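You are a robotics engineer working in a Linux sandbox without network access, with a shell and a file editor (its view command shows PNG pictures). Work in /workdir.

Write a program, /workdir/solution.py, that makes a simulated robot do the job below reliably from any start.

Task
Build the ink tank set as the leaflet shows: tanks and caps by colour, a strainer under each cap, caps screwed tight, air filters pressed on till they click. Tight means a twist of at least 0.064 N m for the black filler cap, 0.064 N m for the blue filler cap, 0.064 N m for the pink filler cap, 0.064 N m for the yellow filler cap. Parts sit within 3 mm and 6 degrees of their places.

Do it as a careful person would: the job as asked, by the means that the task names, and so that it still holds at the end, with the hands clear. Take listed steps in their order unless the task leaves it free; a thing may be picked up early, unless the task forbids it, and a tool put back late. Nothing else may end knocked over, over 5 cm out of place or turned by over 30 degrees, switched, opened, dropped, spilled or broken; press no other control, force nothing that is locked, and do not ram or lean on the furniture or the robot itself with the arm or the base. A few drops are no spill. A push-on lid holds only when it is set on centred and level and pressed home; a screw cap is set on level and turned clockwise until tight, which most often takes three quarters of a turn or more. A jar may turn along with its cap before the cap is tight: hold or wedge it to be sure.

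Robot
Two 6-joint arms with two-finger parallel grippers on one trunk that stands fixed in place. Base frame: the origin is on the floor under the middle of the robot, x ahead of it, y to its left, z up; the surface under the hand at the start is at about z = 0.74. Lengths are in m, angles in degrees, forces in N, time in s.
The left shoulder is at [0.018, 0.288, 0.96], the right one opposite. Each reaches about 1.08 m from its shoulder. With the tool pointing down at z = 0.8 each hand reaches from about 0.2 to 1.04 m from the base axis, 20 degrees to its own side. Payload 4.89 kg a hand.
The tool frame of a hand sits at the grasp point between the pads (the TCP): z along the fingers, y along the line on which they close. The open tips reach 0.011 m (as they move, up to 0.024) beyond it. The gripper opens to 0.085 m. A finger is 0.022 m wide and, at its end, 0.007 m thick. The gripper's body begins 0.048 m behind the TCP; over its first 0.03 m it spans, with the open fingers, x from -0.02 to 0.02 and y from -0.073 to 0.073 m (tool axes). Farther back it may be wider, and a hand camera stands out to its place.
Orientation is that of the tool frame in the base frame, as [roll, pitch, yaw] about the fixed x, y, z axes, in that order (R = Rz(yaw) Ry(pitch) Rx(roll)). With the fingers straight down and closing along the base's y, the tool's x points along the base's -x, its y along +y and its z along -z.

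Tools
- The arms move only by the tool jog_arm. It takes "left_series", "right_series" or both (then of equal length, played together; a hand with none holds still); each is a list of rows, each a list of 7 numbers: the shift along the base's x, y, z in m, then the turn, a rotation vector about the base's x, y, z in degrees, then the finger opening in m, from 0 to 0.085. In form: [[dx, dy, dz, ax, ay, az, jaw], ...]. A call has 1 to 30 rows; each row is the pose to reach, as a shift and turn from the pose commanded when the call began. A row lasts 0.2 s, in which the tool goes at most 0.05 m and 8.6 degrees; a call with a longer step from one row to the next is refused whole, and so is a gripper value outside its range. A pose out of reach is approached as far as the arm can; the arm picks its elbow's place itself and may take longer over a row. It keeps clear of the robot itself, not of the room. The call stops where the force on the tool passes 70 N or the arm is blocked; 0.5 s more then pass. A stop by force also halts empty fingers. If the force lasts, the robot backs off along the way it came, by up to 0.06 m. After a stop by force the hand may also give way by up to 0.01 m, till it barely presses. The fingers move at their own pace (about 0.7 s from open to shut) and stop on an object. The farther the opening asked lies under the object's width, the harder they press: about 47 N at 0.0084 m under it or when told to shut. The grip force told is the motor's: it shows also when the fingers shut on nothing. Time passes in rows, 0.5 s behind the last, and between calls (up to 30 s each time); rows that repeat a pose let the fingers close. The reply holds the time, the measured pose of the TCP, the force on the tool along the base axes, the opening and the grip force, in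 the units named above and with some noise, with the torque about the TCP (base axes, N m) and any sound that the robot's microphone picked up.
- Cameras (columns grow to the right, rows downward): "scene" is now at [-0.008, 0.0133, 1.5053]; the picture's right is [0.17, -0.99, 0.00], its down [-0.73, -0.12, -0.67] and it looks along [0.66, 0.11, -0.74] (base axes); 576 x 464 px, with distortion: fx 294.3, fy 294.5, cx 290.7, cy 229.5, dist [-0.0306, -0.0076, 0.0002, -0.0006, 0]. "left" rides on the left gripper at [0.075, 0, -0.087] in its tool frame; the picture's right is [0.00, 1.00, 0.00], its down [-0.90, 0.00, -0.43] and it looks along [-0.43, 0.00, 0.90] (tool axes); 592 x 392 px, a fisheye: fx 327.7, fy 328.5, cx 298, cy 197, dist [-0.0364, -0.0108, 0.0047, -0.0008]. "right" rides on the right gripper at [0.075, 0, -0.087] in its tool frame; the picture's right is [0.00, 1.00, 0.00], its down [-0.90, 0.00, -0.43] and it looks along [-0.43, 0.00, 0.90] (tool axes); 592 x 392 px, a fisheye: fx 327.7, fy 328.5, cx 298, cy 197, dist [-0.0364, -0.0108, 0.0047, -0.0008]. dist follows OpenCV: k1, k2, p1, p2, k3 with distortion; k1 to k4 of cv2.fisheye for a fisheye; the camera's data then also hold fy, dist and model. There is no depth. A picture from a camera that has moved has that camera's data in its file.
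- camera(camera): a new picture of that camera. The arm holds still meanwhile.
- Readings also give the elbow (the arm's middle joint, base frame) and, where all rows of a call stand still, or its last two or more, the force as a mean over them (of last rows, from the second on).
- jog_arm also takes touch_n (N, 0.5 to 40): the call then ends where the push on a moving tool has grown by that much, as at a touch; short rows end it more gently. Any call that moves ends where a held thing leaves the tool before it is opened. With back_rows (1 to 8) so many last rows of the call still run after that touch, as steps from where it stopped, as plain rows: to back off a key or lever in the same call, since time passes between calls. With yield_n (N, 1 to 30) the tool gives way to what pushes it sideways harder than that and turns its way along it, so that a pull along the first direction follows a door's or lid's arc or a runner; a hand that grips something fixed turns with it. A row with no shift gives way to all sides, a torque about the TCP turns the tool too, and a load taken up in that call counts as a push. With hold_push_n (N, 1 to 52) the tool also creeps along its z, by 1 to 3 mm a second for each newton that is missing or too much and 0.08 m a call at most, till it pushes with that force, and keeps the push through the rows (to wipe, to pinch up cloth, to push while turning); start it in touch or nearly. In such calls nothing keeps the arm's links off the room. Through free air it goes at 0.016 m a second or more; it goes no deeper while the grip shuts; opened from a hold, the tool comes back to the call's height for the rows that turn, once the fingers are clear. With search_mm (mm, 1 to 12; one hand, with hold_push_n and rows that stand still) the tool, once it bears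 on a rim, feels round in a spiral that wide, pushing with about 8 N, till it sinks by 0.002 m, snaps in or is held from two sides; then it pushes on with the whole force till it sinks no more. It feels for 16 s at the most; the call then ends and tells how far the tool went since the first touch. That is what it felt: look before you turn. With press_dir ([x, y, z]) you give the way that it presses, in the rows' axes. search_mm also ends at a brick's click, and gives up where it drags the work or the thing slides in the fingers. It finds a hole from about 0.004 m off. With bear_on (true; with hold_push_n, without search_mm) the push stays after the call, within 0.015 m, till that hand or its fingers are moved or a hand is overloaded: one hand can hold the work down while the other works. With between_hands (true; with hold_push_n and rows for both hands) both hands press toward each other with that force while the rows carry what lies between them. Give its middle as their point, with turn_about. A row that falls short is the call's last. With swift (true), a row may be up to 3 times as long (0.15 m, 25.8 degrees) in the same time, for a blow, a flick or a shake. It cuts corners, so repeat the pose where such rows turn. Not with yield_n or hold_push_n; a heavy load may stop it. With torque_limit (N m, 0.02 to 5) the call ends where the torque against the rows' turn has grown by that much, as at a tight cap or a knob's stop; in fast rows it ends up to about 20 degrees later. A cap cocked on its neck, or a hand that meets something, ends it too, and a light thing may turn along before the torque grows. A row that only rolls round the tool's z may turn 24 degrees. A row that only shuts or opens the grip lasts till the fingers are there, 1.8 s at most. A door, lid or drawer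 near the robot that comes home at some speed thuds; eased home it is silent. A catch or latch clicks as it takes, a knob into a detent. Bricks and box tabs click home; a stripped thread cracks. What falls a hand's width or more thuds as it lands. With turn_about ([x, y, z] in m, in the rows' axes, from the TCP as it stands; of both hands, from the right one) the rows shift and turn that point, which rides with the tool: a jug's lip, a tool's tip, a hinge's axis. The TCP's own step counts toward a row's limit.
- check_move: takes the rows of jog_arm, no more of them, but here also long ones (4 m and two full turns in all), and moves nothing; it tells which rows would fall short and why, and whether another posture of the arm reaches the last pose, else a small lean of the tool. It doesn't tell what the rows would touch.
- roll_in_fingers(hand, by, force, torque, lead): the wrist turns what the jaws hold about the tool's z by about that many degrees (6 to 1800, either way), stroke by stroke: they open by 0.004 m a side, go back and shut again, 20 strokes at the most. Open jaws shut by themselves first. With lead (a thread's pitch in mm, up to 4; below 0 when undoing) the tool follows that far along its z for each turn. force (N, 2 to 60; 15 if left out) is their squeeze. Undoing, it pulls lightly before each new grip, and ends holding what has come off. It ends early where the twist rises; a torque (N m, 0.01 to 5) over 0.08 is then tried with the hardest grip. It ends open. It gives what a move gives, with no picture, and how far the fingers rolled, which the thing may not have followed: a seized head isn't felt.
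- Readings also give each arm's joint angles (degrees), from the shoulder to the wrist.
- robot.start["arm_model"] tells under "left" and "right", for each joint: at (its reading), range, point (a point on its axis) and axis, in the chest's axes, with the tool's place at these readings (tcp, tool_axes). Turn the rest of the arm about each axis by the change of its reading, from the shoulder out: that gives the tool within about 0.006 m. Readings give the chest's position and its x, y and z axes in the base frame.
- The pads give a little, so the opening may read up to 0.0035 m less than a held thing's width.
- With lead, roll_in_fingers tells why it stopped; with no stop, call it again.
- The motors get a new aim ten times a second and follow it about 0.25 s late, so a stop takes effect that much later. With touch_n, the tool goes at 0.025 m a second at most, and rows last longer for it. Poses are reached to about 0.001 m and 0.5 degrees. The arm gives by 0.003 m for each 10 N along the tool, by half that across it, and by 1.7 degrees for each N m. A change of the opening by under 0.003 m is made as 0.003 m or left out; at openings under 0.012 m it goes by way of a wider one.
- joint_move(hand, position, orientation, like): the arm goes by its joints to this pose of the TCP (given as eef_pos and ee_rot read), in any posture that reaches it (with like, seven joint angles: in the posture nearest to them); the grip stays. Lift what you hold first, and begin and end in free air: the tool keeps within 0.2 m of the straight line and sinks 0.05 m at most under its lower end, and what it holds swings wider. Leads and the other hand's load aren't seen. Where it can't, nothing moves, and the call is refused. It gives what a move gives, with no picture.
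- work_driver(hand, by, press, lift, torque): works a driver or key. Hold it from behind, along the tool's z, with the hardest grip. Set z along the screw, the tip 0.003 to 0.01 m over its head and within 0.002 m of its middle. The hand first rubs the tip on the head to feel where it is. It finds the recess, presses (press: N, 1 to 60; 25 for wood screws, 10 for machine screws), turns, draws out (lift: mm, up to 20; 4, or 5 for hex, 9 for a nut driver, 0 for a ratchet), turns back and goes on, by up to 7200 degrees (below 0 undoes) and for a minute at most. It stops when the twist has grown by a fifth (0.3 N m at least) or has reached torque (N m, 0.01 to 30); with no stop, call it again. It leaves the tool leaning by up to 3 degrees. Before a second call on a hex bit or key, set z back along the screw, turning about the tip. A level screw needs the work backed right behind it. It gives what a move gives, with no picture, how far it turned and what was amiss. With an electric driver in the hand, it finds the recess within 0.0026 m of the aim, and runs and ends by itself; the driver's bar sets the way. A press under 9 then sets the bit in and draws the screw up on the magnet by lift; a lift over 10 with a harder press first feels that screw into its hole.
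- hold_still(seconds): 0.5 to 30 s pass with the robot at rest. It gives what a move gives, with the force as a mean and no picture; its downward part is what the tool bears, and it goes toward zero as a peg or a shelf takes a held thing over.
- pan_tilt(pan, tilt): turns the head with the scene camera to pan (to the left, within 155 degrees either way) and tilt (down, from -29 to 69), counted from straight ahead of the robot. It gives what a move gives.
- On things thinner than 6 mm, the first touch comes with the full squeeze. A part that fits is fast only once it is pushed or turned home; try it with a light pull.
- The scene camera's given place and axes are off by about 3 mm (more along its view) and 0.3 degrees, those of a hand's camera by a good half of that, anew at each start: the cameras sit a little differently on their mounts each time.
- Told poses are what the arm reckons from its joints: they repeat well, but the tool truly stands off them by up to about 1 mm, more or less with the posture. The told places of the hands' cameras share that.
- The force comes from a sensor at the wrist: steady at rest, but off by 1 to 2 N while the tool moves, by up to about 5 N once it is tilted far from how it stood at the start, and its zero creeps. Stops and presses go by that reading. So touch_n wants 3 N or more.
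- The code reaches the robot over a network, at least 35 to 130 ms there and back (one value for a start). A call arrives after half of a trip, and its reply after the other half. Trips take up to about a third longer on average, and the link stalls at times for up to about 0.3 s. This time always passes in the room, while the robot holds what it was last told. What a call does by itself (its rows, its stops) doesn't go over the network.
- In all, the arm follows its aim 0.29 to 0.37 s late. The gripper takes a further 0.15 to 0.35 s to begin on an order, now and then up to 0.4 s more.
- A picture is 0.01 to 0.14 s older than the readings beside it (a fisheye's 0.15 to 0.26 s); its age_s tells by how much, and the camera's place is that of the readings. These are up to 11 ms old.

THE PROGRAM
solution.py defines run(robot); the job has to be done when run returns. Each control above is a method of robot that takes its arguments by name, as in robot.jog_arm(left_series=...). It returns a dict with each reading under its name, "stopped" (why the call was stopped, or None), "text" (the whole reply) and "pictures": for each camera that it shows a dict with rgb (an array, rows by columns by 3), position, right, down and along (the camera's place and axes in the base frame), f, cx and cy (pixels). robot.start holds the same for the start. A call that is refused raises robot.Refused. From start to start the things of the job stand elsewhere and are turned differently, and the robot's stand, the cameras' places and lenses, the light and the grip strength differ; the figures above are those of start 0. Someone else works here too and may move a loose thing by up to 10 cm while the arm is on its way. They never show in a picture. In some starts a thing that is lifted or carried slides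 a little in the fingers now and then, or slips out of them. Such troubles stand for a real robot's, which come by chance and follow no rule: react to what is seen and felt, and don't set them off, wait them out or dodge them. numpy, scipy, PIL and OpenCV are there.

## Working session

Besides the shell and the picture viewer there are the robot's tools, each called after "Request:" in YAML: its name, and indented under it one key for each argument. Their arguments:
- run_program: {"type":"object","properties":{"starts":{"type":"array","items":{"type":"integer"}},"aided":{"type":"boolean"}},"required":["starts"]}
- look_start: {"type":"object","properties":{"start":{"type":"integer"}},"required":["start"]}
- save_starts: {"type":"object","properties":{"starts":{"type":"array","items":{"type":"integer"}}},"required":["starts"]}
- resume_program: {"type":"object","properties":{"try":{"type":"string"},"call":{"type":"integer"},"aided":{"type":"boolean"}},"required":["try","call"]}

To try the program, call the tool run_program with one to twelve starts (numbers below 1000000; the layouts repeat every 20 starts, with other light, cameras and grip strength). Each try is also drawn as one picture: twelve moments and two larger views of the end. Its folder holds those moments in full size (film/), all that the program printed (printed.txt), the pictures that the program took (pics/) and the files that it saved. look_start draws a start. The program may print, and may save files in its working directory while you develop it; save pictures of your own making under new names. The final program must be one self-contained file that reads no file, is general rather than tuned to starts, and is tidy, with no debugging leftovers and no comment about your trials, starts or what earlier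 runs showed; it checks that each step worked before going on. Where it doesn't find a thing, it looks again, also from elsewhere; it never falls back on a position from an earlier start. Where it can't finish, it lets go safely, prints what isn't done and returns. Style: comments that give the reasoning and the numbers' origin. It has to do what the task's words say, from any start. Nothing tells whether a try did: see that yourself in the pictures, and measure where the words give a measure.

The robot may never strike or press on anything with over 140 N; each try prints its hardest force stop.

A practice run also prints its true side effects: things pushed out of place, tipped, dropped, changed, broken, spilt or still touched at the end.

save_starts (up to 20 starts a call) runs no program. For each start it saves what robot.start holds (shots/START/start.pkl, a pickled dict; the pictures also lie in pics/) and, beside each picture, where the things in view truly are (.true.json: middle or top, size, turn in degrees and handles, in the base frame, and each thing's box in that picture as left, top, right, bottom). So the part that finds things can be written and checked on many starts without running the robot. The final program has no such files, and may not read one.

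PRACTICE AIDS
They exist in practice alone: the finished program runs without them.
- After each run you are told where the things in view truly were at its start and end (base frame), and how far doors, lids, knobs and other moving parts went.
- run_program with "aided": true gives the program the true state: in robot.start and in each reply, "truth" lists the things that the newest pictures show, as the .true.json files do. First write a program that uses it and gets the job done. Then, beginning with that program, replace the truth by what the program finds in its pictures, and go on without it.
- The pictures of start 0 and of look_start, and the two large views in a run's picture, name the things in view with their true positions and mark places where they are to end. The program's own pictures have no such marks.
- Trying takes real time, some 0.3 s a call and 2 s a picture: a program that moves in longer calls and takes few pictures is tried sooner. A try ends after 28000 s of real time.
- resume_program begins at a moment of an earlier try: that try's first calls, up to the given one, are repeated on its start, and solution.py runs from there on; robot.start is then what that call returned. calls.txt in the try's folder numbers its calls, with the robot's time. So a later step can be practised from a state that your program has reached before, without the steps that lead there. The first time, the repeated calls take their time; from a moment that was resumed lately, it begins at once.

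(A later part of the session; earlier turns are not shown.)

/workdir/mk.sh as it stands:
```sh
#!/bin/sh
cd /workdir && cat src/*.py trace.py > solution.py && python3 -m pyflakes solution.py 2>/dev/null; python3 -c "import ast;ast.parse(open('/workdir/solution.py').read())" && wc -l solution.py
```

```bash
cd /workdir && cat src/60_hand.py src/70_plans.py
```

```text
# ---------------------------------------------------------------- moving a hand

DOWN = np.diag([-1.0, 1.0, -1.0, 1.0])     # the tool pointing down, its camera toward the robot
OPEN = 0.085
GIVE = np.array([0.15, 0.15, 0.3]) * MM    # how far the arm gives for each newton


class Setback(Exception):
    """A step didn't work. The part in work is looked at afresh and tried again."""


def tool_at(point, yaw=0.0, pitch=0.0):
    """A tool pose; `pitch` swings the fingers forward, away from the camera's side."""
    return shift(*point) @ turn(z=yaw) @ turn(y=-pitch) @ DOWN


def tool_yaw(tool):
    return np.degrees(np.arctan2(-tool[0, 1], tool[1, 1]))


def tool_lean(tool):
    return 180 - lean_of(tool)


def raised(pose, height):
    return shift(z=height) @ pose


def at_height(pose, z):
    return raised(pose, z - pose[2, 3])


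class Hand:
    """One arm with its gripper and camera. The arm's sizes are those of robot.start["arm_model"]:
    links of 0.425 and 0.392 m, a wrist 0.133 m to the side, 0.1 m out and 0.242 m to the TCP.

    `aim` is the commanded pose and `load` the part in the fingers. `held` and `mount` are the
    poses of that part and of the camera in the tool's frame."""

    def __init__(self, robot, name, readings):
        self.robot, self.name, self.readings = robot, name, readings
        self.side = 1 if name == "left" else -1
        self.base = np.array([0.06, 0.42 * self.side, 0.96])
        self.home = tool_at([0.47, 0.6 * self.side, 1.08])     # out of the other arm's way
        self.aim, self.jaw = self.pose, OPEN
        self.mount = self.load = self.held = None
        self.calibrated = False
        self.sounds = []

    def reading(self, key):
        return self.readings[f"{self.name}_{key}"]

    @property
    def pose(self):
        pose = shift(*self.reading("eef_pos"))
        pose[:3, :3] = Rotation.from_euler("xyz", self.reading("ee_rot"), degrees=True).as_matrix()
        return pose

    @property
    def force(self):
        return np.array(self.reading("contact_force"))

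    @property
    def twist(self):
        """The torque about the vertical, above 0 against a clockwise turn."""
        return self.reading("ft_torque")[2]

    @property
    def grips_something(self):
        return self.reading("gripper_width") > self.jaw + 1.5 * MM and self.reading("grasp_force") > 5

    def call(self, tool, **arguments):
        reply = getattr(self.robot, tool)(**arguments)
        self.readings.update(reply)
        if reply.get("heard"):
            self.sounds.append(str(reply["heard"]))
        return reply

    def heading(self, tool):
        """The direction in which the arm points when the tool has this pose."""
        x, y, _ = carry(tool, [0, 0, -0.242]) - self.base
        return np.degrees(np.arctan2(y, x) + self.side * np.arcsin(min(0.133 / np.hypot(x, y), 1)))

    def roll(self, tool):
        """The last joint's angle, which has to stay within 175 degrees."""
        return wrap(tool_yaw(tool) - self.heading(tool))

    def wrist(self, tool):
        """The middles of the wrist's joints, from the tool to the forearm's end."""
        heading = np.radians(self.heading(tool))
        sideways = np.array([-np.sin(heading), np.cos(heading), 0])
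        last = carry(tool, [0, 0, -0.242])
        middle = last - 0.1 * unit(np.cross(tool[:3, 2], sideways))
        return np.array([last, middle, middle - sideways * ((middle - self.base) @ sideways)])

    def stretch(self, tool):
        """How far the arm is stretched beyond 0.803 m, at which the elbow is still well bent."""
        return norm(self.wrist(tool)[2] - self.base) - 0.803

    def reaches(self, tool):
        """Within reach, and not so far across that it would meet the other arm at rest."""
        return (-0.55 < self.stretch(tool) <= 0 and abs(self.roll(tool)) < 168
                and tool[1, 3] * self.side > -0.28)

    def path(self, start, goal, pace=0.045, least=1):
        """The poses of the rows from start to goal, turning the way that the last joint allows."""
        yaws = tool_yaw(start), tool_yaw(goal)
        swing = self.roll(goal) - self.roll(start) + wrap(self.heading(goal) - self.heading(start))
        tilts = [turn_between(DOWN, turn(z=-yaw) @ pose) for yaw, pose in zip(yaws, (start, goal))]
        way = goal[:3, 3] - start[:3, 3]
        count = int(max(norm(way) / pace, np.hypot(swing, norm(tilts[1] - tilts[0])) / 8)) + 1
        count = max(count, least)
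        return [shift(*start[:3, 3] + way * s) @ turn(z=yaws[0] + swing * s)
                @ turn(*tilts[0] + (tilts[1] - tilts[0]) * s) @ DOWN
                for s in np.arange(1, count + 1) / count]

    def follow(self, poses, **options):
        """Play poses as rows, 30 a call. Returns why the hand was stopped, if it was."""
        for first in range(0, len(poses), 30):
            chunk = poses[first:first + 30]
            rows = [[*map(float, pose[:3, 3] - self.aim[:3, 3]),
                     *map(float, turn_between(self.aim, pose)), float(self.jaw)] for pose in chunk]
            stopped = self.call("jog_arm", **{self.name + "_series": rows}, **options)["stopped"]
            if not stopped:
                self.reckon(chunk[-1])
                continue
            if "row's line" in stopped:
                self.reckon(min(chunk, key=lambda pose: norm(pose[:3, 3] - self.pose[:3, 3])))
            else:
                self.aim = self.pose
            return stopped
        return None

    def reckon(self, expected):
        """Rows count from the commanded pose, which isn't told. The joints move in steps of about
        1 mm or 0.5 degrees, so a smaller miss says little about it; a larger one is believed."""
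        give = np.where(np.abs(self.force) > 3, self.force, 0) * GIVE
        miss = self.pose[:3, 3] - give - expected[:3, 3]
        twist = turn_between(expected, self.pose)
        self.aim = turn(*twist * np.where(np.abs(twist) > 0.8, 1, 0.2)) @ expected
        self.aim[:3, 3] = expected[:3, 3] + miss * np.where(np.abs(miss) > 1.2 * MM, 1, 0.2)

    def move(self, *goals, pace=0.045, rest=0, **options):
        poses = [self.aim]
        for goal in goals:
            poses += self.path(poses[-1], goal, pace)
        return self.follow(poses[1:] + poses[-1:] * rest, **options)

    def go(self, *goals, **options):
        """A move that must arrive, with its load."""
        stopped = self.move(*goals, **options)
        if not stopped and norm(self.pose[:3, 3] - goals[-1][:3, 3]) > 3 * MM:
            stopped = self.move(goals[-1], **options)       # the arm was still giving at the start
        if self.load and not self.grips_something:
            raise Setback(f"the {self.load.name} slipped out of the fingers")
        if stopped or norm(self.pose[:3, 3] - goals[-1][:3, 3]) > 8 * MM:
            raise Setback(f"the {self.name} hand didn't get there: {stopped or 'out of reach'}")

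    def set_jaw(self, opening):
        self.jaw = float(np.clip(opening, 0, OPEN))
        self.follow([self.aim] * 3)

    def spin(self, angle, step=22, **options):
        """Roll the tool clockwise, by `step` degrees a row at most."""
        angles = np.linspace(0, angle, int(abs(angle) / step) + 2)[1:]
        return self.follow([self.aim @ turn(z=angle) for angle in angles], **options)

    def ease(self):
        """Take back a push that is still commanded, or the hand would sink once it lets go."""
        if self.force[2] > 2.5:
            self.move(raised(self.aim, self.force[2] * GIVE[2]))

    def look(self):
        picture = self.call("camera", camera=self.name)["pictures"][self.name]
        if self.mount is None:
            self.mount = inv(self.pose) @ told_pose(picture)
        fingers = gripper_shape(self.reading("gripper_width"))
        return View(picture, self.pose @ self.mount, [(fingers, self.pose)])


# ---------------------------------------------------------------- planning grips and ways

CLEAR = TABLE + 0.128      # 11 mm over the tallest thing but the leaflet: a cap not yet screwed down
LOW = TABLE + 0.035        # over any small part, even one that isn't where it was last seen
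ROOM = -2.5 * MM           # the least room for the hand, whose model is oversized

CELL = 12 * MM             # ways and free spots are planned on a grid over the workplace
GRID = np.stack(np.meshgrid(*[np.arange(*ends, CELL) for ends in WORKPLACE.T], indexing="ij"), -1)

Grip = namedtuple("Grip", "hand tool width")       # `tool` is the tool's pose in the part's frame


def open_for(width):
    return width + 12 * MM


def lowest_tip(tool, width):
    """The height of the lowest corner of the finger tips, which are 22 mm by 7 mm."""
    corners = itertools.product((-0.011, 0.011), (-width / 2 - 0.007, width / 2 + 0.007),
                                [tip_reach(width)])
    return carry(tool, list(corners))[:, 2].min()


def may_lean(tool, slack=0):
    """At 58 degrees the wrist comes near the table, and at 41 to its own side the camera does."""
    return tool_lean(tool) < 58 + slack and tool[2, 0] > -np.sin(np.radians(41 + slack))


def grips_on(part, hand, pitches):
    """The grips that close across the part's axis, with the tips off what it lies on. They close
    level on a round part, and follow the faces of one that may be propped on something. To get
    past what lies beside them, the plate can be taken off its middle and a fallen tank higher up."""
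    way = part.way
    floor = part.heights.min() if part.is_round else TABLE
    yaws, askew = (range(0, 360, 15), 0.12) if part.is_round else (range(0, 360, 90), 0.5)
    alongs = (0, -35, 35, -70, 70) if part.kind == "plate" else (0,)
    lifts = (0, 7, 14) if part.kind == "tank" and not part.upright else (0,)
    for along, lift, yaw, pitch in itertools.product(alongs, lifts, yaws, pitches):
        width = way.widths[yaw % 180 != 0] * MM
        if open_for(width) > OPEN:
            continue
        tool = part.pose @ tool_at([along * MM, 0, way.grip * MM], yaw, pitch) \
            @ shift(z=way.bite * MM - tip_reach(width))
        if abs(tool[2, 1]) < askew and may_lean(tool):
            tool = raised(tool, max(lift * MM, floor + 1.8 * MM - lowest_tip(tool, width)))
            if part.gaps(carry(tool, hand_points(round(open_for(width), 3)))).min() > ROOM:
                yield Grip(hand, inv(part.pose) @ tool, width)


def over(part, tool, width):
    """The tool pose raised until the tips are 10 mm above the part."""
    return raised(tool, part.heights.max() + 10 * MM - lowest_tip(tool, width))


def room_for(bench, hand, tool, width, *but):
    """How near the hand, opened for that width, and its wrist (joints of 60 mm radius) come to
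    other things."""
    if not hand.reaches(tool):
        return -np.inf
    opening = round(open_for(width), 3) if width else 0.0
    points, wrist = carry(tool, hand_points(opening)), hand.wrist(tool)
    return min(bench.gaps(points, *but).min(), bench.gaps(wrist, *but).min() - 0.06,
               wrist[:, 2].min() - TABLE - 0.06)


def ranked_grips(bench, part, grips, least=ROOM):
    """The grips that can be made, best first: with 8 mm of room, little lean and little roll."""
    ranked = []
    for grip in grips:
        tool = part.pose @ grip.tool
        if grip.hand.reaches(over(part, tool, grip.width)):
            room = room_for(bench, grip.hand, tool, grip.width, part)
            if room > least:
                ranked.append((-min(room / MM, 8) + tool_lean(tool) / 8
                               + abs(grip.hand.roll(tool)) / 60, grip))
    return [grip for _, grip in sorted(ranked, key=lambda r: r[0])]


def free_spots(bench, part, hand):
    """Up to 20 spots on the table that the hand reaches easily: first those with 8 cm of room
    round them that are near the holder."""
    grid = GRID[::2, ::2][bench.over_table(GRID[::2, ::2])]
    room = bench.gaps(np.c_[grid, np.full(len(grid), TABLE + 3 * MM)], part)
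    room -= norm(part.corners[:, :2]).max()
    spots = []
    for k in np.argsort(0.15 * norm(grid - bench.holder.trace[:2]) - np.minimum(room, 0.08)):
        x, y = grid[k]
        if room[k] > 15 * MM and y * hand.side > -0.15 and hand.reaches(tool_at([x + 0.03, y, CLEAR])) \
                and all(norm(grid[k] - spot) > 0.035 for spot in spots):
            spots.append(grid[k])
    return spots[:20]


def pushes(bench, part):
    """The straight shifts that bring a part 30 mm clear of all things, the shortest first."""
    hull, found = carry(part.pose, part.hull), []
    least = min(bench.gaps(hull, part).min(), 5 * MM) - 1 * MM
    for angle in range(0, 360, 10):
        for length in np.arange(0.02, 0.16, 0.01):
            way = turn(z=angle)[:3, 0] * length
            gap = bench.gaps(hull + way, part).min()
            if gap < least:
                break
            if gap > 0.03 and bench.over_table((hull.mean(0) + way)[:2]):
                found.append(way)
                break
    return sorted(found, key=norm)


def pusher_for(bench, part, hand, way):
    """A pose of the shut fingers, low behind the part, from which they have room for the push."""
    points = carry(part.pose, part.corners)
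    middle, forward = points.mean(0), unit(way)
    behind = middle - forward * (((middle - points) @ forward).max() + 16 * MM)
    for pitch, aside, swing in itertools.product((0, -25, 25, -40, 40), (0, -8, 8), (0, 180, 90, -90)):
        tool = tool_at(behind + np.cross(UP, forward) * aside * MM,
                       np.degrees(np.arctan2(way[1], way[0])) + swing, pitch) @ shift(z=-tip_reach(0))
        tool = raised(tool, points[:, 2].min() + 2.5 * MM - lowest_tip(tool, 0))
        if room_for(bench, hand, tool, 0) > ROOM and all(
                room_for(bench, hand, shift(*way * share) @ tool, 0, part) > ROOM
                for share in (1, 0.75, 0.5, 0.25)):
            return tool
    return None


def viewpoint(hand, spot, swing):
    """A pose that pictures a spot on the table, tipped toward the arm's base as its reach needs."""
    tool = tool_at([*spot[:2], 1.0])
    tool = tool_at(tool[:3, 3], hand.heading(tool) + swing, -15)
    pivot = standing(spot)
    tip = pivot @ turn(*3 * unit(np.cross(UP, hand.base - spot))) @ inv(pivot)
    while hand.stretch(tool) > 0 and tool_lean(tool) < 35:
        tool = tip @ tool
    return aloft(hand, tool)


def aloft(hand, tool, level=CLEAR):
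    """The pose raised until finger tips and load are above the level, and drawn back into reach."""
    low = lowest_tip(tool, hand.jaw)
    if hand.load:
        low = min(low, carry(tool @ hand.held, hand.load.corners)[:, 2].min())
    tool = raised(tool, max(0, level - low))
    while hand.stretch(tool) > 0:
        tool = shift(*unit((hand.base - tool[:3, 3])[:2]) * 3 * MM) @ tool
    return tool


def cells_of(points):
    cells = np.round((np.asarray(points)[..., :2] - WORKPLACE[0]) / CELL).astype(int)
    return tuple(np.clip(cells, 0, np.array(GRID.shape[:2]) - 1).T)


def least_heights(bench, hand, poses):
    """For each cell, how high the TCP has to be for hand, wrist and load to pass 20 mm beside or
    10 mm over all things, leaning as in any of the poses and turned any way. The load is taken
    to have slid half out of the pads."""
    tall = [part for part in (bench.holder, *bench.tanks) if part is not hand.load]
    skims = hand.load and all(part.pose is not None for part in tall)
    tops = np.full(GRID.shape[:2], (LOW if skims else CLEAR) - 10 * MM)
    for part in bench.known():
        points = carry(part.pose, part.hull)
        np.maximum.at(tops, cells_of(points), points[:, 2])
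        if part is bench.leaflet:       # it comes first, and is known less well
            tops = cv2.dilate(tops, np.ones((5, 5), np.uint8))
    body = hand_points(round(hand.jaw, 3))
    if hand.load:
        body = np.r_[body, carry(shift(z=hand.load.way.bite * MM) @ hand.held, hand.load.hull)]
    body = np.concatenate([body @ pose[:3, :3].T for pose in poses])
    wrist = np.concatenate([hand.wrist(pose) - pose[:3, 3] for pose in poses])
    radii = np.r_[norm(body[:, :2]), norm(wrist[:, :2]) + 0.06] + 20 * MM
    depths = np.r_[-body[:, 2], 0.06 - wrist[:, 2]] + 10 * MM
    return np.max([cv2.dilate(tops, cv2.getStructuringElement(cv2.MORPH_ELLIPSE, (2 * ring + 1,) * 2))
                   + depths[radii > (ring - 0.5) * CELL].max()
                   for ring in range(1, round(radii.max() / CELL - 0.01) + 1)], 0)


def cheapest_line(costs, start, end):
    """The points of the grid on the cheapest way from start to end, given each cell's cost."""
    index = np.arange(costs.size).reshape(costs.shape)
    pairs = [(index[1:], index[:-1]), (index[:, 1:], index[:, :-1]),
             (index[1:, 1:], index[:-1, :-1]), (index[1:, :-1], index[:-1, 1:])]
    a, b = (np.concatenate([pair[k].ravel() for pair in pairs]) for k in (0, 1))
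    points, costs = GRID.reshape(-1, 2), costs.ravel()
    graph = sparse.csr_matrix((norm(points[a] - points[b]) * (costs[a] + costs[b]), (a, b)),
                              shape=(costs.size,) * 2)
    onward = dijkstra(graph, False, index[cells_of(end)], return_predecessors=True)[1]
    cells = [index[cells_of(start)]]
    while onward[cells[-1]] >= 0:
        cells.append(onward[cells[-1]])
    return points[cells]


def route(bench, hand, goal):
    """The poses from above the hand to the goal, or as near above it as is safe. An empty hand
    passes over all but the leaflet. A load goes round things and stays over the table, since
    what slips out at a hand's height bounces far."""
    start = hand.aim
    ends = np.array([start[:2, 3], goal[:2, 3]])
    heights = least_heights(bench, hand, hand.path(goal, start)[::-4] + [goal])
    costs = 0.02 + heights - heights.min()      # twice the way is as bad as 2 cm more height
    costs += norm(GRID - hand.base[:2]) > max(0.7, *norm(ends - hand.base[:2])) + CELL
    if hand.load:
        costs += 0.1 * ~bench.over_table(GRID)
    line = np.r_[ends[:1], cheapest_line(costs, *ends)[2:-2], ends[1:]]
    along = np.r_[0, np.cumsum(norm(np.diff(line, axis=0)))]
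    poses = [start] + hand.path(start, goal, least=int(along[-1] / 0.04) + 1)
    marks = np.linspace(0, along[-1], 4 * len(poses) - 3)       # four to a step
    spots = np.stack([np.interp(marks, along, coordinate) for coordinate in line.T], 1)
    levels = ndimage.maximum_filter1d(heights[cells_of(spots)], 9)
    if not hand.load:
        levels = np.maximum(levels, np.linspace(start[2, 3], goal[2, 3], len(levels)))
    poses = [shift(*[*spot, level] - pose[:3, 3]) @ pose
             for pose, spot, level in zip(poses, spots[::4], levels[::4])]
    if goal[2, 3] > levels[-1]:
        poses.append(goal)
    return [aloft(hand, pose, TABLE) for pose in poses]
```

```bash
cd /workdir && cat src/80_handling.py
```

```text
# ---------------------------------------------------------------- finding, taking, setting down

# Tool places (x, z) and pitches from which the hand cameras see the table. The fingers hide a
# strip on either side, so the far places are closer together than the pictures are wide.
FAR, NEAR = (0.75, 1.10, -16), (0.53, 1.06, -13)
IN_FINGERS = (2, 0.6, 4, 0.5, 5, 0.5)      # how a part can slide between the pads (mm, degrees)
AS_SEEN = (2, 2, 4, 0.5, 5, 0.5)           # the same with the error of the camera's mounting
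SLANTS = range(-150, 151, 5)               # pitches to try on a fallen part


def slides(bite):
    """First guesses at a part's move between the pads, in the tool's frame, the likeliest first:
    out along the fingers, across them, and about the pads."""
    pads = shift(z=tip_reach(0) - bite)
    return [shift(x * MM, 0, z * MM) @ pads @ turn(y=tilt) @ inv(pads)
            for tilt, (x, z) in itertools.product((0, -15, 15),
                                                  ((0, 0), (0, 6), (0, 12), (-6, 0), (6, 0)))]


class Handler:
    """Moves things about with either hand, one at a time."""

    def __init__(self, robot):
        self.robot, self.bench = robot, Bench()
        readings = dict(robot.start)
        self.left, self.right = self.hands = [Hand(robot, name, readings) for name in ("left", "right")]
        self.reference = None       # the load's pose in the tool's frame, as the camera sees it
        self.variations = itertools.cycle([(0, 0), (0.08, 12), (-0.08, -10)])      # y and pitch
        self.errand = None          # the hand that is to fit the next part, and that part's goal

    def travel(self, hand, goal):
        """Go up, across, and down by feel. The other arm gets out of the way."""
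        for other in self.hands:
            if other is not hand and norm(other.aim[:3, 3] - other.home[:3, 3]) > 0.1:
                other.go(*route(self.bench, other, other.home))
        poses = route(self.bench, hand, goal)
        if norm(poses[-1][:3, 3] - goal[:3, 3]) < 5 * MM:
            hand.go(*poses, goal, rest=1)
        else:
            hand.go(*poses)
            hand.go(goal, pace=0.005, touch_n=6, rest=1)

    def look(self, hand):
        """A picture, in which the part in the fingers is measured in case it has slid. What lies
        behind it can mislead a fit, so a slide is believed only if the old outline has gone."""
        view = hand.look()
        if hand.load:
            shape, others = hand.load.shape, self.bench.others()
            best = edge_share(view, shape, hand.pose @ self.reference, others)
            if best < 0.75:
                best, now = max(best + 0.15, 0.6), hand.pose @ self.reference
                for slide in slides(hand.load.way.bite * MM):
                    pose = self.fit_in_fingers(hand, view, slide @ self.reference).pose
                    share = edge_share(view, shape, pose, others)
                    if share > best:
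                        best, now = share + 0.05, pose
                slide = inv(hand.pose) @ now @ inv(self.reference)
                hand.held, self.reference = slide @ hand.held, slide @ self.reference
            view.cover.append((shape, hand.pose @ hand.held))
        return view

    def fit_in_fingers(self, hand, view, held, freedom=IN_FINGERS):
        across = abs(held[1, 1]) > 0.7      # whether the jaws close along the part's y or its x
        freedom = np.array(freedom)[[0, 1, 2, 3, 4, 5] if across else [1, 0, 2, 4, 3, 5]]
        return Fit([view], hand.load.shape, hand.pose @ held, freedom, (12, 8, 5, 3, 2, 2),
                   self.bench.others(hand.load))

    def survey(self, afresh=False):
        """Picture the whole table, from other places than last time, and seek all that is missing;
        `afresh`, all that is loose too."""
        left, right, bench, views = self.left, self.right, self.bench, []
        aside, tilt = next(self.variations)
        for hand, y, (x, z, pitch) in ((right, -0.25, NEAR), (right, -0.28, FAR), (right, -0.08, FAR),
                                       (left, 0.55, NEAR), (left, 0.55, FAR), (left, 0.34, FAR),
                                       (left, 0.12, FAR), (left, 0.12, NEAR)):
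            if not hand.load:
                hand.jaw = OPEN
            self.travel(hand, aloft(hand, tool_at([x, y + aside, z], 0, pitch + tilt)))
            views.append(self.look(hand))
            if len(views) == 1 and bench.leaflet.pose is None:      # both arms are out of its way
                picture = self.robot.camera(camera="scene")["pictures"]["scene"]
                views.append(View(picture, told_pose(picture)))
        if afresh:
            for part in bench.known(bench.leaflet, bench.stand, *bench.fitted()):
                bench.put(part, None)
        bench.locate(views)
        if afresh:
            bench.locate(views, fallen=True)

    def find(self, part):
        """Look for a part round its trace from three sides, and then all over the table."""
        if part.trace is not None:
            hand = next((hand for hand in self.hands if hand.load),
                        self.left if part.trace[1] > -0.05 else self.right)
            views = []
            for swing in (0, 70, -70):
                if not hand.load:
                    hand.jaw = OPEN
                self.travel(hand, viewpoint(hand, part.trace, swing))
                views.append(self.look(hand))
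                self.bench.locate(views, fallen=True, only=part)
                if part.pose is not None:
                    return
        self.survey(afresh=True)
        if part.pose is None:
            raise Setback(f"the {part.name} can't be found")

    def sight(self, part, view):
        """Correct a part's pose by a close picture. It must be within 12 mm of where it was."""
        before = part.pose
        if self.bench.confirm(part, view):
            return
        self.bench.put(part, None)
        self.bench.locate([view], fallen=True, only=part)
        if part.pose is None or not alike(part, before, part.pose):
            raise Setback(f"the {part.name} isn't where it was")

    def calibrate(self, hand):
        """Find how the camera sits on its mount. Rolling the wrist over the holder moves no other
        joint, so whatever the three pictures disagree on comes from the mount."""
        bench, holder = self.bench, self.bench.holder
        centre = aloft(hand, tool_at(holder.trace))
        self.travel(hand, tool_at(centre[:3, 3], hand.heading(centre) - 100))
        views = [hand.look()]
        for _ in range(2):
            hand.spin(-100)
            hand.go(hand.aim, rest=1)
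            views.append(hand.look())
        fit = Fit(views, bench.whole_set().shape, holder.pose, (6, 6, 0.5, 0.1, 0.1, 3), WIDE,
                  bench.others(holder, *bench.fitted()), mount_freedom=(2, 2, 2.5, 0.2, 0.2, 0.2))
        if fit.score < 0.55:
            bench.put(holder, None)
            raise Setback("the holder isn't where it was")
        hand.mount, hand.calibrated = hand.mount @ fit.mount, True
        bench.put(holder, fit.pose)

    def pick(self, part, grip):
        """Look at the part from just above, take it, and note how it sits in the fingers."""
        hand, bench = grip.hand, self.bench
        hand.jaw = open_for(grip.width)
        if part is bench.plate:     # its ends show only from higher up
            self.travel(hand, aloft(hand, part.pose @ grip.tool))
            self.sight(part, hand.look())
        self.travel(hand, over(part, part.pose @ grip.tool, grip.width))
        before = part.pose
        self.sight(part, hand.look())
        if part.is_round and abs(before[2, 2]) > 0.9:
            bench.put(part, shift(*part.trace - before[:3, 3]) @ before)
        tool = part.pose @ grip.tool
        if room_for(bench, hand, tool, grip.width, part) < ROOM:
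            raise Setback(f"the {part.name} needs another grip")
        hand.go(over(part, tool, grip.width))
        hand.go(tool, pace=0.004, touch_n=5)
        hand.set_jaw(grip.width - part.way.squeeze * MM)
        if not hand.grips_something or abs(hand.reading("gripper_width") - grip.width) > 3.5 * MM:
            raise Setback(f"the fingers didn't close on the {part.name}")
        if part.is_round and part.upright:
            part.pose = standing(part.trace, tool_yaw(hand.pose), part.trace[2])
        hand.load, hand.held, bench.carried = part, inv(hand.pose) @ part.pose, part
        hand.held[1, 3] -= carry(hand.held, UP * part.way.grip * MM)[1]     # the jaws centre it
        # The picture gives the line of sight to it, and its support the place on that line.
        view = hand.look()
        fit = self.fit_in_fingers(hand, view, hand.held, AS_SEEN)
        self.reference = hand.held
        if fit.score > 0.4:
            middle = part.corners.mean(0)
            spot = view.on_level([view.pixels(carry(fit.pose, middle))], carry(part.pose, middle)[2])
            self.reference = inv(hand.pose) @ fit.pose
            hand.held = shift(*carry(inv(hand.pose), spot[0]) - carry(hand.held, middle)) @ hand.held
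            if not part.is_round:
                hand.held = hand.held @ turn(*fit.step[3:] * np.abs(part.pose[2, :3]))
        bench.put(part, None)
        hand.go(raised(tool, 20 * MM), pace=0.012)

    def let_go(self, hand):
        if hand.load:
            self.bench.put(hand.load, hand.pose @ hand.held)
        hand.load = self.bench.carried = None
        hand.ease()
        hand.set_jaw(open_for(hand.reading("gripper_width")))

    def rise(self, hand):
        hand.go(aloft(hand, hand.aim), pace=0.025)

    def takings(self, part, least=ROOM):
        """The grips that will do for the errand, best first: from straight above, across the
        middle of the part's y, and with room for the hand at the goal as well."""
        bench, (hand, goal) = self.bench, self.errand
        return ranked_grips(bench, part, [
            grip for grip in grips_on(part, hand, [0]) if part.upright and (
                part.is_round or abs(grip.tool[1, 1]) > 0.9 and abs(grip.tool[0, 3]) < 10 * MM
                and room_for(bench, hand, raised(goal @ grip.tool, 0.02), grip.width,
                             part, bench.holder, *bench.fitted()) > ROOM)], least)

    def rightings(self, part, least=ROOM):
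        """The grips with which either hand can take the part and stand it up, best first. A fallen
        part is gripped aslant, so that the hand's swing to the other side rights it."""
        pitches = (0, -20, 20, -35, 35) if part.upright else SLANTS
        return ranked_grips(self.bench, part, [
            grip for hand in self.hands for grip in grips_on(part, hand, pitches)
            if may_lean(grip.tool)], least)

    def usable_at(self, part, pose):
        """Whether the next grip would have room to spare if the part lay there."""
        before, part.pose = part.pose, pose
        grips = (self.takings if part.upright else self.rightings)(part, 4 * MM)
        part.pose = before
        return bool(grips)

    def places_for(self, part, grip, upright, slack=0, usable=True):
        """Free poses on the table in which the grip can leave the part, upright or on its side."""
        bench, hand, rests = self.bench, grip.hand, [np.eye(4)]
        if not upright and part.is_round:
            rests = [lying(norm(part.corners[:, :2]).max() / MM, 0, 90, 0)
                     @ turn(z=spin - tool_yaw(grip.tool)) for spin in (0, 180)]
        elif not upright:
            rests = [rest for rest in part.rests if lean_of(rest) > 45]
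        for rest in rests:
            tool = rest @ grip.tool
            if not may_lean(tool, slack) or abs(tool[2, 1]) > 0.2:
                continue
            for spot in free_spots(bench, part, self.errand[0]):
                for swing in (0, 90, -90, 45, -45, 135, -135):
                    yaw = hand.heading(tool_at([*spot, CLEAR])) + swing - tool_yaw(tool)
                    pose = standing(spot, yaw) @ rest
                    if room_for(bench, hand, pose @ grip.tool, grip.width, part) > 4 * MM \
                            and bench.gaps(carry(pose, part.corners), part).min() > 15 * MM \
                            and (not usable or self.usable_at(part, pose)):
                        yield pose
                        break

    def set_down(self, hand):
        """Leave the load on a spot that a picture shows to be bare table."""
        part, taken = hand.load, []
        grip = Grip(hand, inv(hand.held), hand.reading("gripper_width"))
        for pose in itertools.chain(*[self.places_for(part, grip, upright, 4, usable)
                                      for usable in (True, False) for upright in (True, False)]):
            if any(norm(pose[:3, 3] - spot) < 0.06 for spot in taken):
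                continue
            beside = raised(pose @ inv(hand.held) @ shift(-30 * MM), 55 * MM)
            hand.go(*route(self.bench, hand, beside), rest=2)
            view = self.look(hand)
            ring = np.concatenate([circle_points(pose[:3, 3], radius)[0]
                                   for radius in np.arange(5 * MM, part.radius + 0.015, 5 * MM)])
            ring[:, 2] = TABLE
            pixels = view.pixels(ring[view.shows(ring, self.bench.others())])
            if len(pixels) and view.sample(view.colours["table"], pixels).mean() < 0.9:
                taken.append(pose[:3, 3])
                continue
            tool = pose @ inv(hand.held)
            self.travel(hand, raised(tool, 10 * MM))
            hand.move(raised(tool, -8 * MM), pace=0.0012, touch_n=4)
            self.let_go(hand)
            self.bench.put(part, pose)
            self.rise(hand)
            return
        raise Setback(f"there is no free spot for the {part.name}")

    def grip_to_move(self, part):
        """A grip with which the part can be stood on a free spot. One that can't be righted where
        it lies, or is upside down, is laid on such a spot first."""
        for upright in (True, False):
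            grips = self.rightings(part) if upright else ranked_grips(self.bench, part, [
                grip for hand in self.hands for grip in grips_on(part, hand, SLANTS)])
            for grip in grips:
                if next(self.places_for(part, grip, upright), None) is not None:
                    return grip
        return None

    def relocate(self, part):
        """Bring a part that is out of reach, hemmed in or fallen to where it can be taken well. If
        no grip gets at it, take away a loose part that is within 4 cm, or else push it clear."""
        hull = carry(part.pose, part.hull)
        gaps = {other: other.gaps(hull).min() for other in self.bench.known(part)
                if other.way and other.seat is None}
        for moved in [part] + sorted((other for other in gaps if gaps[other] < 0.04), key=gaps.get):
            grip = self.grip_to_move(moved)
            if grip:
                self.pick(moved, grip)
                self.set_down(grip.hand)
                return
        self.push_clear(part)

    def push_clear(self, part):
        """Push a part into the open with the shut fingers. It has to be found anew afterwards."""
        bench = self.bench
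        for way, hand in itertools.product(pushes(bench, part), self.hands):
            tool = pusher_for(bench, part, hand, way)
            if tool is not None:
                bench.put(part, None)
                hand.jaw = 0.0
                self.travel(hand, tool)
                hand.move(shift(*way) @ tool, pace=0.004, touch_n=6)
                part.trace = part.trace + hand.pose[:3, 3] - tool[:3, 3]
                hand.go(shift(*-unit(way) * 4 * MM) @ hand.aim)
                self.rise(hand)
                return
        bench.put(part, None)
        raise Setback(f"no hand can get at the {part.name}")
```

```bash
cd /workdir && cat src/90_job.py; cat logs.sh summ.py
```

```text
# ---------------------------------------------------------------- the job

TRIES = 8           # for each part
THREAD = 3 * MM     # a cap sinks by this much a turn, and runs down in two turns
SNUG = 0.09         # N m: the 0.064 asked for, and more than the sensor's noise on top
TIGHT = 0.14        # N m: the twist aimed at; the pads slip on a cap at about 0.24


def pecks():
    """Offsets on a triangular grid of unit step, the nearest first."""
    grid = [np.array([i + j / 2, j * np.sqrt(3) / 2]) for i in range(-3, 4) for j in range(-3, 4)]
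    return sorted((p for p in grid if norm(p) < 2.1), key=lambda p: round(norm(p), 3))


class Job(Handler):
    """Builds the set in the leaflet's order."""

    def steps(self):
        """For each step: the parts that would do, and the bay (None for the plate)."""
        bench = self.bench
        yield from (([tank], bay) for bay, tank in enumerate(bench.tanks))
        yield [bench.plate], None
        yield from ((bench.strainers, bay) for bay in range(4))
        yield from (([cap], bay) for bay, cap in enumerate(bench.caps))
        yield from ((bench.filters, bay) for bay in range(4))

    def build(self):
        steps = list(self.steps())
        try:
            self.persist(self.survey)
            while steps:
                self.install(*steps[0])
                steps.pop(0)
        except Setback as setback:
            print("Stopped:", setback)
            for parts, bay in steps:
                print("Not done:", parts[0].name, "" if bay is None else f"in the {INKS[bay]} bay")
        self.withdraw()

    def persist(self, action):
        """Repeat an action until it works, freeing the hands after each setback."""
        for attempt in range(TRIES):
            try:
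                if attempt:
                    self.free_hands()
                return action()
            except (Setback, self.robot.Refused) as setback:
                reason = str(setback)
                print("Again, since", reason)
        raise Setback(reason)

    def free_hands(self):
        """Set down what is still held and rise. What has slipped out has to be found anew."""
        for hand in self.hands:
            part = hand.load
            if part and hand.grips_something:
                self.set_down(hand)
            elif part or aloft(hand, hand.aim)[2, 3] > hand.aim[2, 3] + 2 * MM:
                self.let_go(hand)
                if part:
                    self.bench.put(part, None)
                self.rise(hand)

    def withdraw(self):
        try:
            self.persist(self.free_hands)
        except Setback as setback:
            print("Not done: letting go, since", setback)
        for hand in self.hands:
            hand.move(*route(self.bench, hand, hand.home))

    def install(self, parts, bay):
        """Fit one of the parts. What a try has achieved is kept for the next."""
        before = self.bench.fitted()

        def attempt():
            if self.bench.holder.pose is None:
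                self.find(self.bench.holder)
            x = 0 if bay is None else BAYS[bay]
            seat = shift(x * MM, *np.array(parts[0].way.seat) * MM)
            hand = self.hand_for(seat)
            if not hand.calibrated:
                self.calibrate(hand)
            part = next((p for p in parts if p.seat is not None and p not in before), None)
            if part is None:
                part = self.fetch(hand, [p for p in parts if p.seat is None], seat)
                self.insert(hand, part, seat, bay)
            else:
                self.inspect(hand, part)
            if part.kind in ("plate", "cap", "filter"):
                {"plate": self.press_plate, "cap": self.screw, "filter": self.click}[part.kind](hand, part)
            self.inspect(hand, part)

        self.persist(attempt)

    def hand_for(self, seat):
        spot = carry(self.bench.holder.pose, seat[:3, 3])
        for hand in self.hands:
            if hand.stretch(tool_at([*spot[:2], CLEAR + 0.02])) < 0 and spot[1] * hand.side > -0.25:
                return hand
        raise Setback("the holder is out of reach")

    def fetch(self, hand, parts, seat):
        """Take whichever of the parts is easiest."""
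        self.errand = hand, self.bench.holder.pose @ seat
        for _ in range(5):
            known = [part for part in parts if part.pose is not None]
            known.sort(key=lambda part: (not part.upright, norm(part.trace - hand.base)))
            if not known:
                self.find(parts[0])
                continue
            for part in known:
                for grip in self.takings(part)[:1]:
                    self.pick(part, grip)
                    return part
            self.relocate(known[0])
        raise Setback(f"the {parts[0].name} can't be brought into reach")

    def along_row(self, hand, point):
        """The tool pose at a point of the holder's frame with the jaws closing along the row,
        if possible with the camera at the front, away from the leaflet."""
        tools = [self.bench.holder.pose @ tool_at(point, yaw) for yaw in (90, -90)]
        return max(tools, key=lambda tool: (abs(hand.roll(tool)) < 120) - abs(hand.roll(tool)) / 1e3)

    def view_set(self, hand, tool_of, aside):
        """Look at the set from beside `tool_of()`, and follow it if it has been moved."""
        holder = self.bench.holder
        for _ in range(3):
            self.travel(hand, aloft(hand, tool_of() @ shift(*np.array(aside) * MM)))
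            view = self.look(hand)
            try:
                self.sight(holder, view)
                return view
            except Setback:
                if holder.pose is None:
                    self.find(holder)
        raise Setback("the holder can't be made out")

    def insert(self, hand, part, seat, bay):
        """Lower the held part into its place. If it lands on the rim it is lifted and tried a
        little to the side: sliding it would drag the tank, which is loose in its bay."""
        bench, way = self.bench, part.way
        spin = np.eye(4)
        if part.is_round:
            spin = turn(z=tool_yaw(self.along_row(hand, seat[:3, 3])) - yaw_of(bench.holder.pose))

        def goal():
            return raised(bench.holder.pose @ seat @ spin, way.rest * MM) @ inv(hand.held)

        view = self.view_set(hand, goal, way.aside)
        if part.is_round:
            tank = bench.tanks[bay]
            fit = Fit([view], socket(part, tank), tank.pose, (2, 2, 0.01, 0, 0, 0), (5, 3, 2, 2),
                      bench.others(tank, *bench.strainers))
            if fit.score > 0.5 and fit.count > 8:
                seat = shift(*fit.step[:2] * MM) @ seat
        if tool_lean(goal()) > 8:
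            raise Setback(f"the {part.name} has turned in the fingers")
        self.travel(hand, raised(goal(), (way.entry + 4) * MM))
        offsets = pecks()
        for count in range(len(offsets)):
            target = shift(*offsets.pop(0) * way.play * MM) @ goal()
            if count:
                start = raised(target, (way.entry + 3) * MM)
                hand.go(at_height(hand.aim, start[2, 3]), start, pace=0.01, rest=1)
            hand.move(raised(target, -5 * MM), pace=0.0012, touch_n=4)
            if not hand.grips_something:
                raise Setback(f"the {part.name} slipped out of the fingers")
            if hand.pose[2, 3] > goal()[2, 3] + way.slack * MM:
                before = goal()
                self.look(hand)         # a part that has slid in the fingers stops the hand higher
                if norm(goal()[:3, 3] - before[:3, 3]) > 1 * MM:
                    offsets = pecks()
            if hand.pose[2, 3] <= goal()[2, 3] + way.slack * MM:
                break
        else:
            raise Setback(f"the {part.name} doesn't go in")
        if part.is_round:
            seat = shift(*carry(inv(bench.holder.pose) @ hand.pose, hand.held[:3, 3])[:2], seat[2, 3])
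        part.seat = seat
        hand.sounds.clear()
        self.let_go(hand)
        bench.put(bench.holder, bench.holder.pose)
        if part.kind != "cap":
            self.rise(hand)

    def inspect(self, hand, part):
        """See that the part is in its place; if not, it has to be found and fitted anew."""
        bench = self.bench
        view = self.view_set(hand, lambda: self.along_row(hand, part.seat[:3, 3]), (-20, 0))
        shape = part.shape[:1] if part.kind == "strainer" else part.shape
        fit = Fit([view], shape, part.pose, (2, 2, 2, 1, 1, 0 if part.is_round else 1),
                  others=bench.others(part))
        if fit.score < 0.4 or norm(fit.step[:3]) > 4 + part.way.rest:
            part.seat = None
            bench.put(part, None)
            raise Setback(f"the {part.name} isn't seen in its place")

    def feel(self, hand, point, pushes=()):
        """Touch a point of the holder's frame with the shut finger tips, and push with each force
        until something snaps. Returns how much too high it is."""
        tool = raised(self.along_row(hand, point), tip_reach(0))
        hand.jaw = 0.0
        self.travel(hand, raised(tool, 10 * MM))
        if not hand.move(raised(tool, -7 * MM), pace=0.0012, touch_n=4):
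            raise Setback("there was nothing to touch")
        for push in pushes:
            if not any("snap" in sound for sound in hand.sounds):
                # The loaded arm creeps sideways, which would jam a filter on its pin: give way.
                relief = shift(*1.5 * hand.force[:2] * GIVE[:2])
                hand.follow([relief @ hand.aim] * 5, hold_push_n=push)
        height = hand.pose[2, 3] - tool[2, 3]
        self.rise(hand)
        return height

    def press_plate(self, hand, plate):
        """The plate may hang on a neck: a light push between the outer necks drops it home."""
        for x in (-52, 52):
            if self.feel(hand, np.array([x, 4, PLATE_TOP]) * MM, [12]) > 2.5 * MM:
                raise Setback("the cover plate doesn't go down")

    def click(self, hand, part):
        """Push the filter on, no harder than it takes; such fits need up to 45 N."""
        top = part.seat[:3, 3] + UP * FILTER_TOP * MM
        self.feel(hand, top, (18, 28, 38, 50))
        if not any("snap" in sound for sound in hand.sounds):
            raise Setback("the air filter didn't click")

    def screw(self, hand, cap):
        """Turn the cap clockwise, stroke by stroke, until it is tight; briskly only while it is
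        known to be far from down."""
        way, width = cap.way, cap.way.widths[0] * MM
        axis = carry(self.bench.holder.pose, cap.seat[:3, 3])
        axis[2] += THREAD + (way.grip - way.bite) * MM + tip_reach(width)
        just_set_on = norm(hand.aim[:3, 3] - axis) < 10 * MM
        hand.jaw = open_for(width)
        if not just_set_on:
            self.travel(hand, tool_at(axis, hand.heading(tool_at(axis))))
        for count in range(7):
            hand.spin(hand.roll(hand.aim) - 158)
            hand.go(tool_at(axis, tool_yaw(hand.aim)))
            zero = hand.twist
            hand.set_jaw(width - way.squeeze * MM)
            if not hand.grips_something:
                raise Setback(f"the fingers didn't close on the {cap.name}")
            tight = self.stroke(hand, zero, 18 if just_set_on and count < 2 else 9.5)
            self.let_go(hand)
            if tight:
                break
        self.rise(hand)
        if not tight:
            raise Setback(f"the {cap.name} doesn't get tight")
        if self.feel(hand, cap.seat[:3, 3] + UP * CAP_TOP * MM) > 2 * MM:
            raise Setback(f"the {cap.name} is stiff but not down")

    @staticmethod
    def stroke(hand, zero, step):
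        """Turn as far as the wrist goes. The push keeps the cap in its thread and gives the holder
        the friction on the table not to turn along. Where the twist rises, go on in small steps
        and measure it at rest. Returns whether the cap is tight."""
        while hand.roll(hand.aim) > -110:
            stopped = hand.spin(hand.roll(hand.aim) + 115, step, hold_push_n=8, torque_limit=0.08)
            if stopped or hand.twist - zero > 0.05:
                twists = []
                while len(twists) < 10 and hand.roll(hand.aim) > -162 and hand.twist - zero < TIGHT:
                    hand.spin(4, hold_push_n=12)
                    twists.append(hand.twist - zero)
                if hand.twist - zero > TIGHT or np.mean(twists[-3:] or [0]) > SNUG:
                    return True
        return False


def run(robot):
    Job(robot).build()
#!/bin/sh
for d in /workdir/runs/*/; do [ -f $d/log.txt ] && cp $d/log.txt $d/printed.txt; done; true
import sys,re
for run in sys.argv[1:]:
    L=open(run+'/printed.txt').read().split('\n'); out=[]; cur=None
    print('==',run,L[-2] if len(L)>1 else '')
    t=0
    for i,l in enumerate(L):
        m=re.search(r' t(\d+) ',l)
        if m and l.startswith('  #'): t=int(m[1])
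        if l.startswith('>> install'):
            cur=dict(name=re.sub(r"[\[\]',]|cpu \d+","",l[11:]).strip(),t=t,pecks=0,ev=[],line=i+1); out.append(cur)
        if cur is None:
            if l.startswith(('Again','Stopped','Traceback')) or l.endswith(' None'): print('   ',l)
            continue
        if re.search(r" [lr] insert n\d+ \{'touch_n': 4",l): cur['pecks']+=1
        if l.startswith(('Again','Stopped','Trace')): cur['ev'].append('L%d %s'%(i+1,l.replace('Again, since ','!')))
        if 'SLIDE' in l: cur['ev'].append('L%d SLIDE%s'%(i+1,l.split('->')[1]))
        if l.startswith(('>> find','>> relocate','>> survey')): cur['ev'].append('L%d %s'%(i+1,l.split()[1]))
        m=re.search(r"heard: ([^']*)",l)
        if m and m[1]!='snap': cur['ev'].append('L%d heard %s'%(i+1,m[1]))
    s=''
    for c in out:
        if c['ev'] : 
            ev=c['ev'] if len(c['ev'])<12 else c['ev'][:8]+['...%d more'%(len(c['ev'])-10)]+c['ev'][-2:]
            s+='\n  %s t%d p%d: %s\n'%(c['name'],c['t'],c['pecks'],'; '.join(ev))
        else: s+=' %s:%d'%(c['name'].split()[-2][:3] if c['name'][-1].isdigit() else 'pla',c['pecks'])
    print(s.replace('\n\n','\n'))
```

```bash
cd /workdir && ./mk.sh && tail -5 solution.py && rm -rf src_021 && cp -r src src_021
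```

```text
1971 solution.py
_r0=run
def run(robot):
    t0=_time.time()
    try: _r0(robot)
    finally: print('END real %.0f cpu %.0f calls %d'%(_time.time()-t0,_time.process_time(),_N[0]))
```

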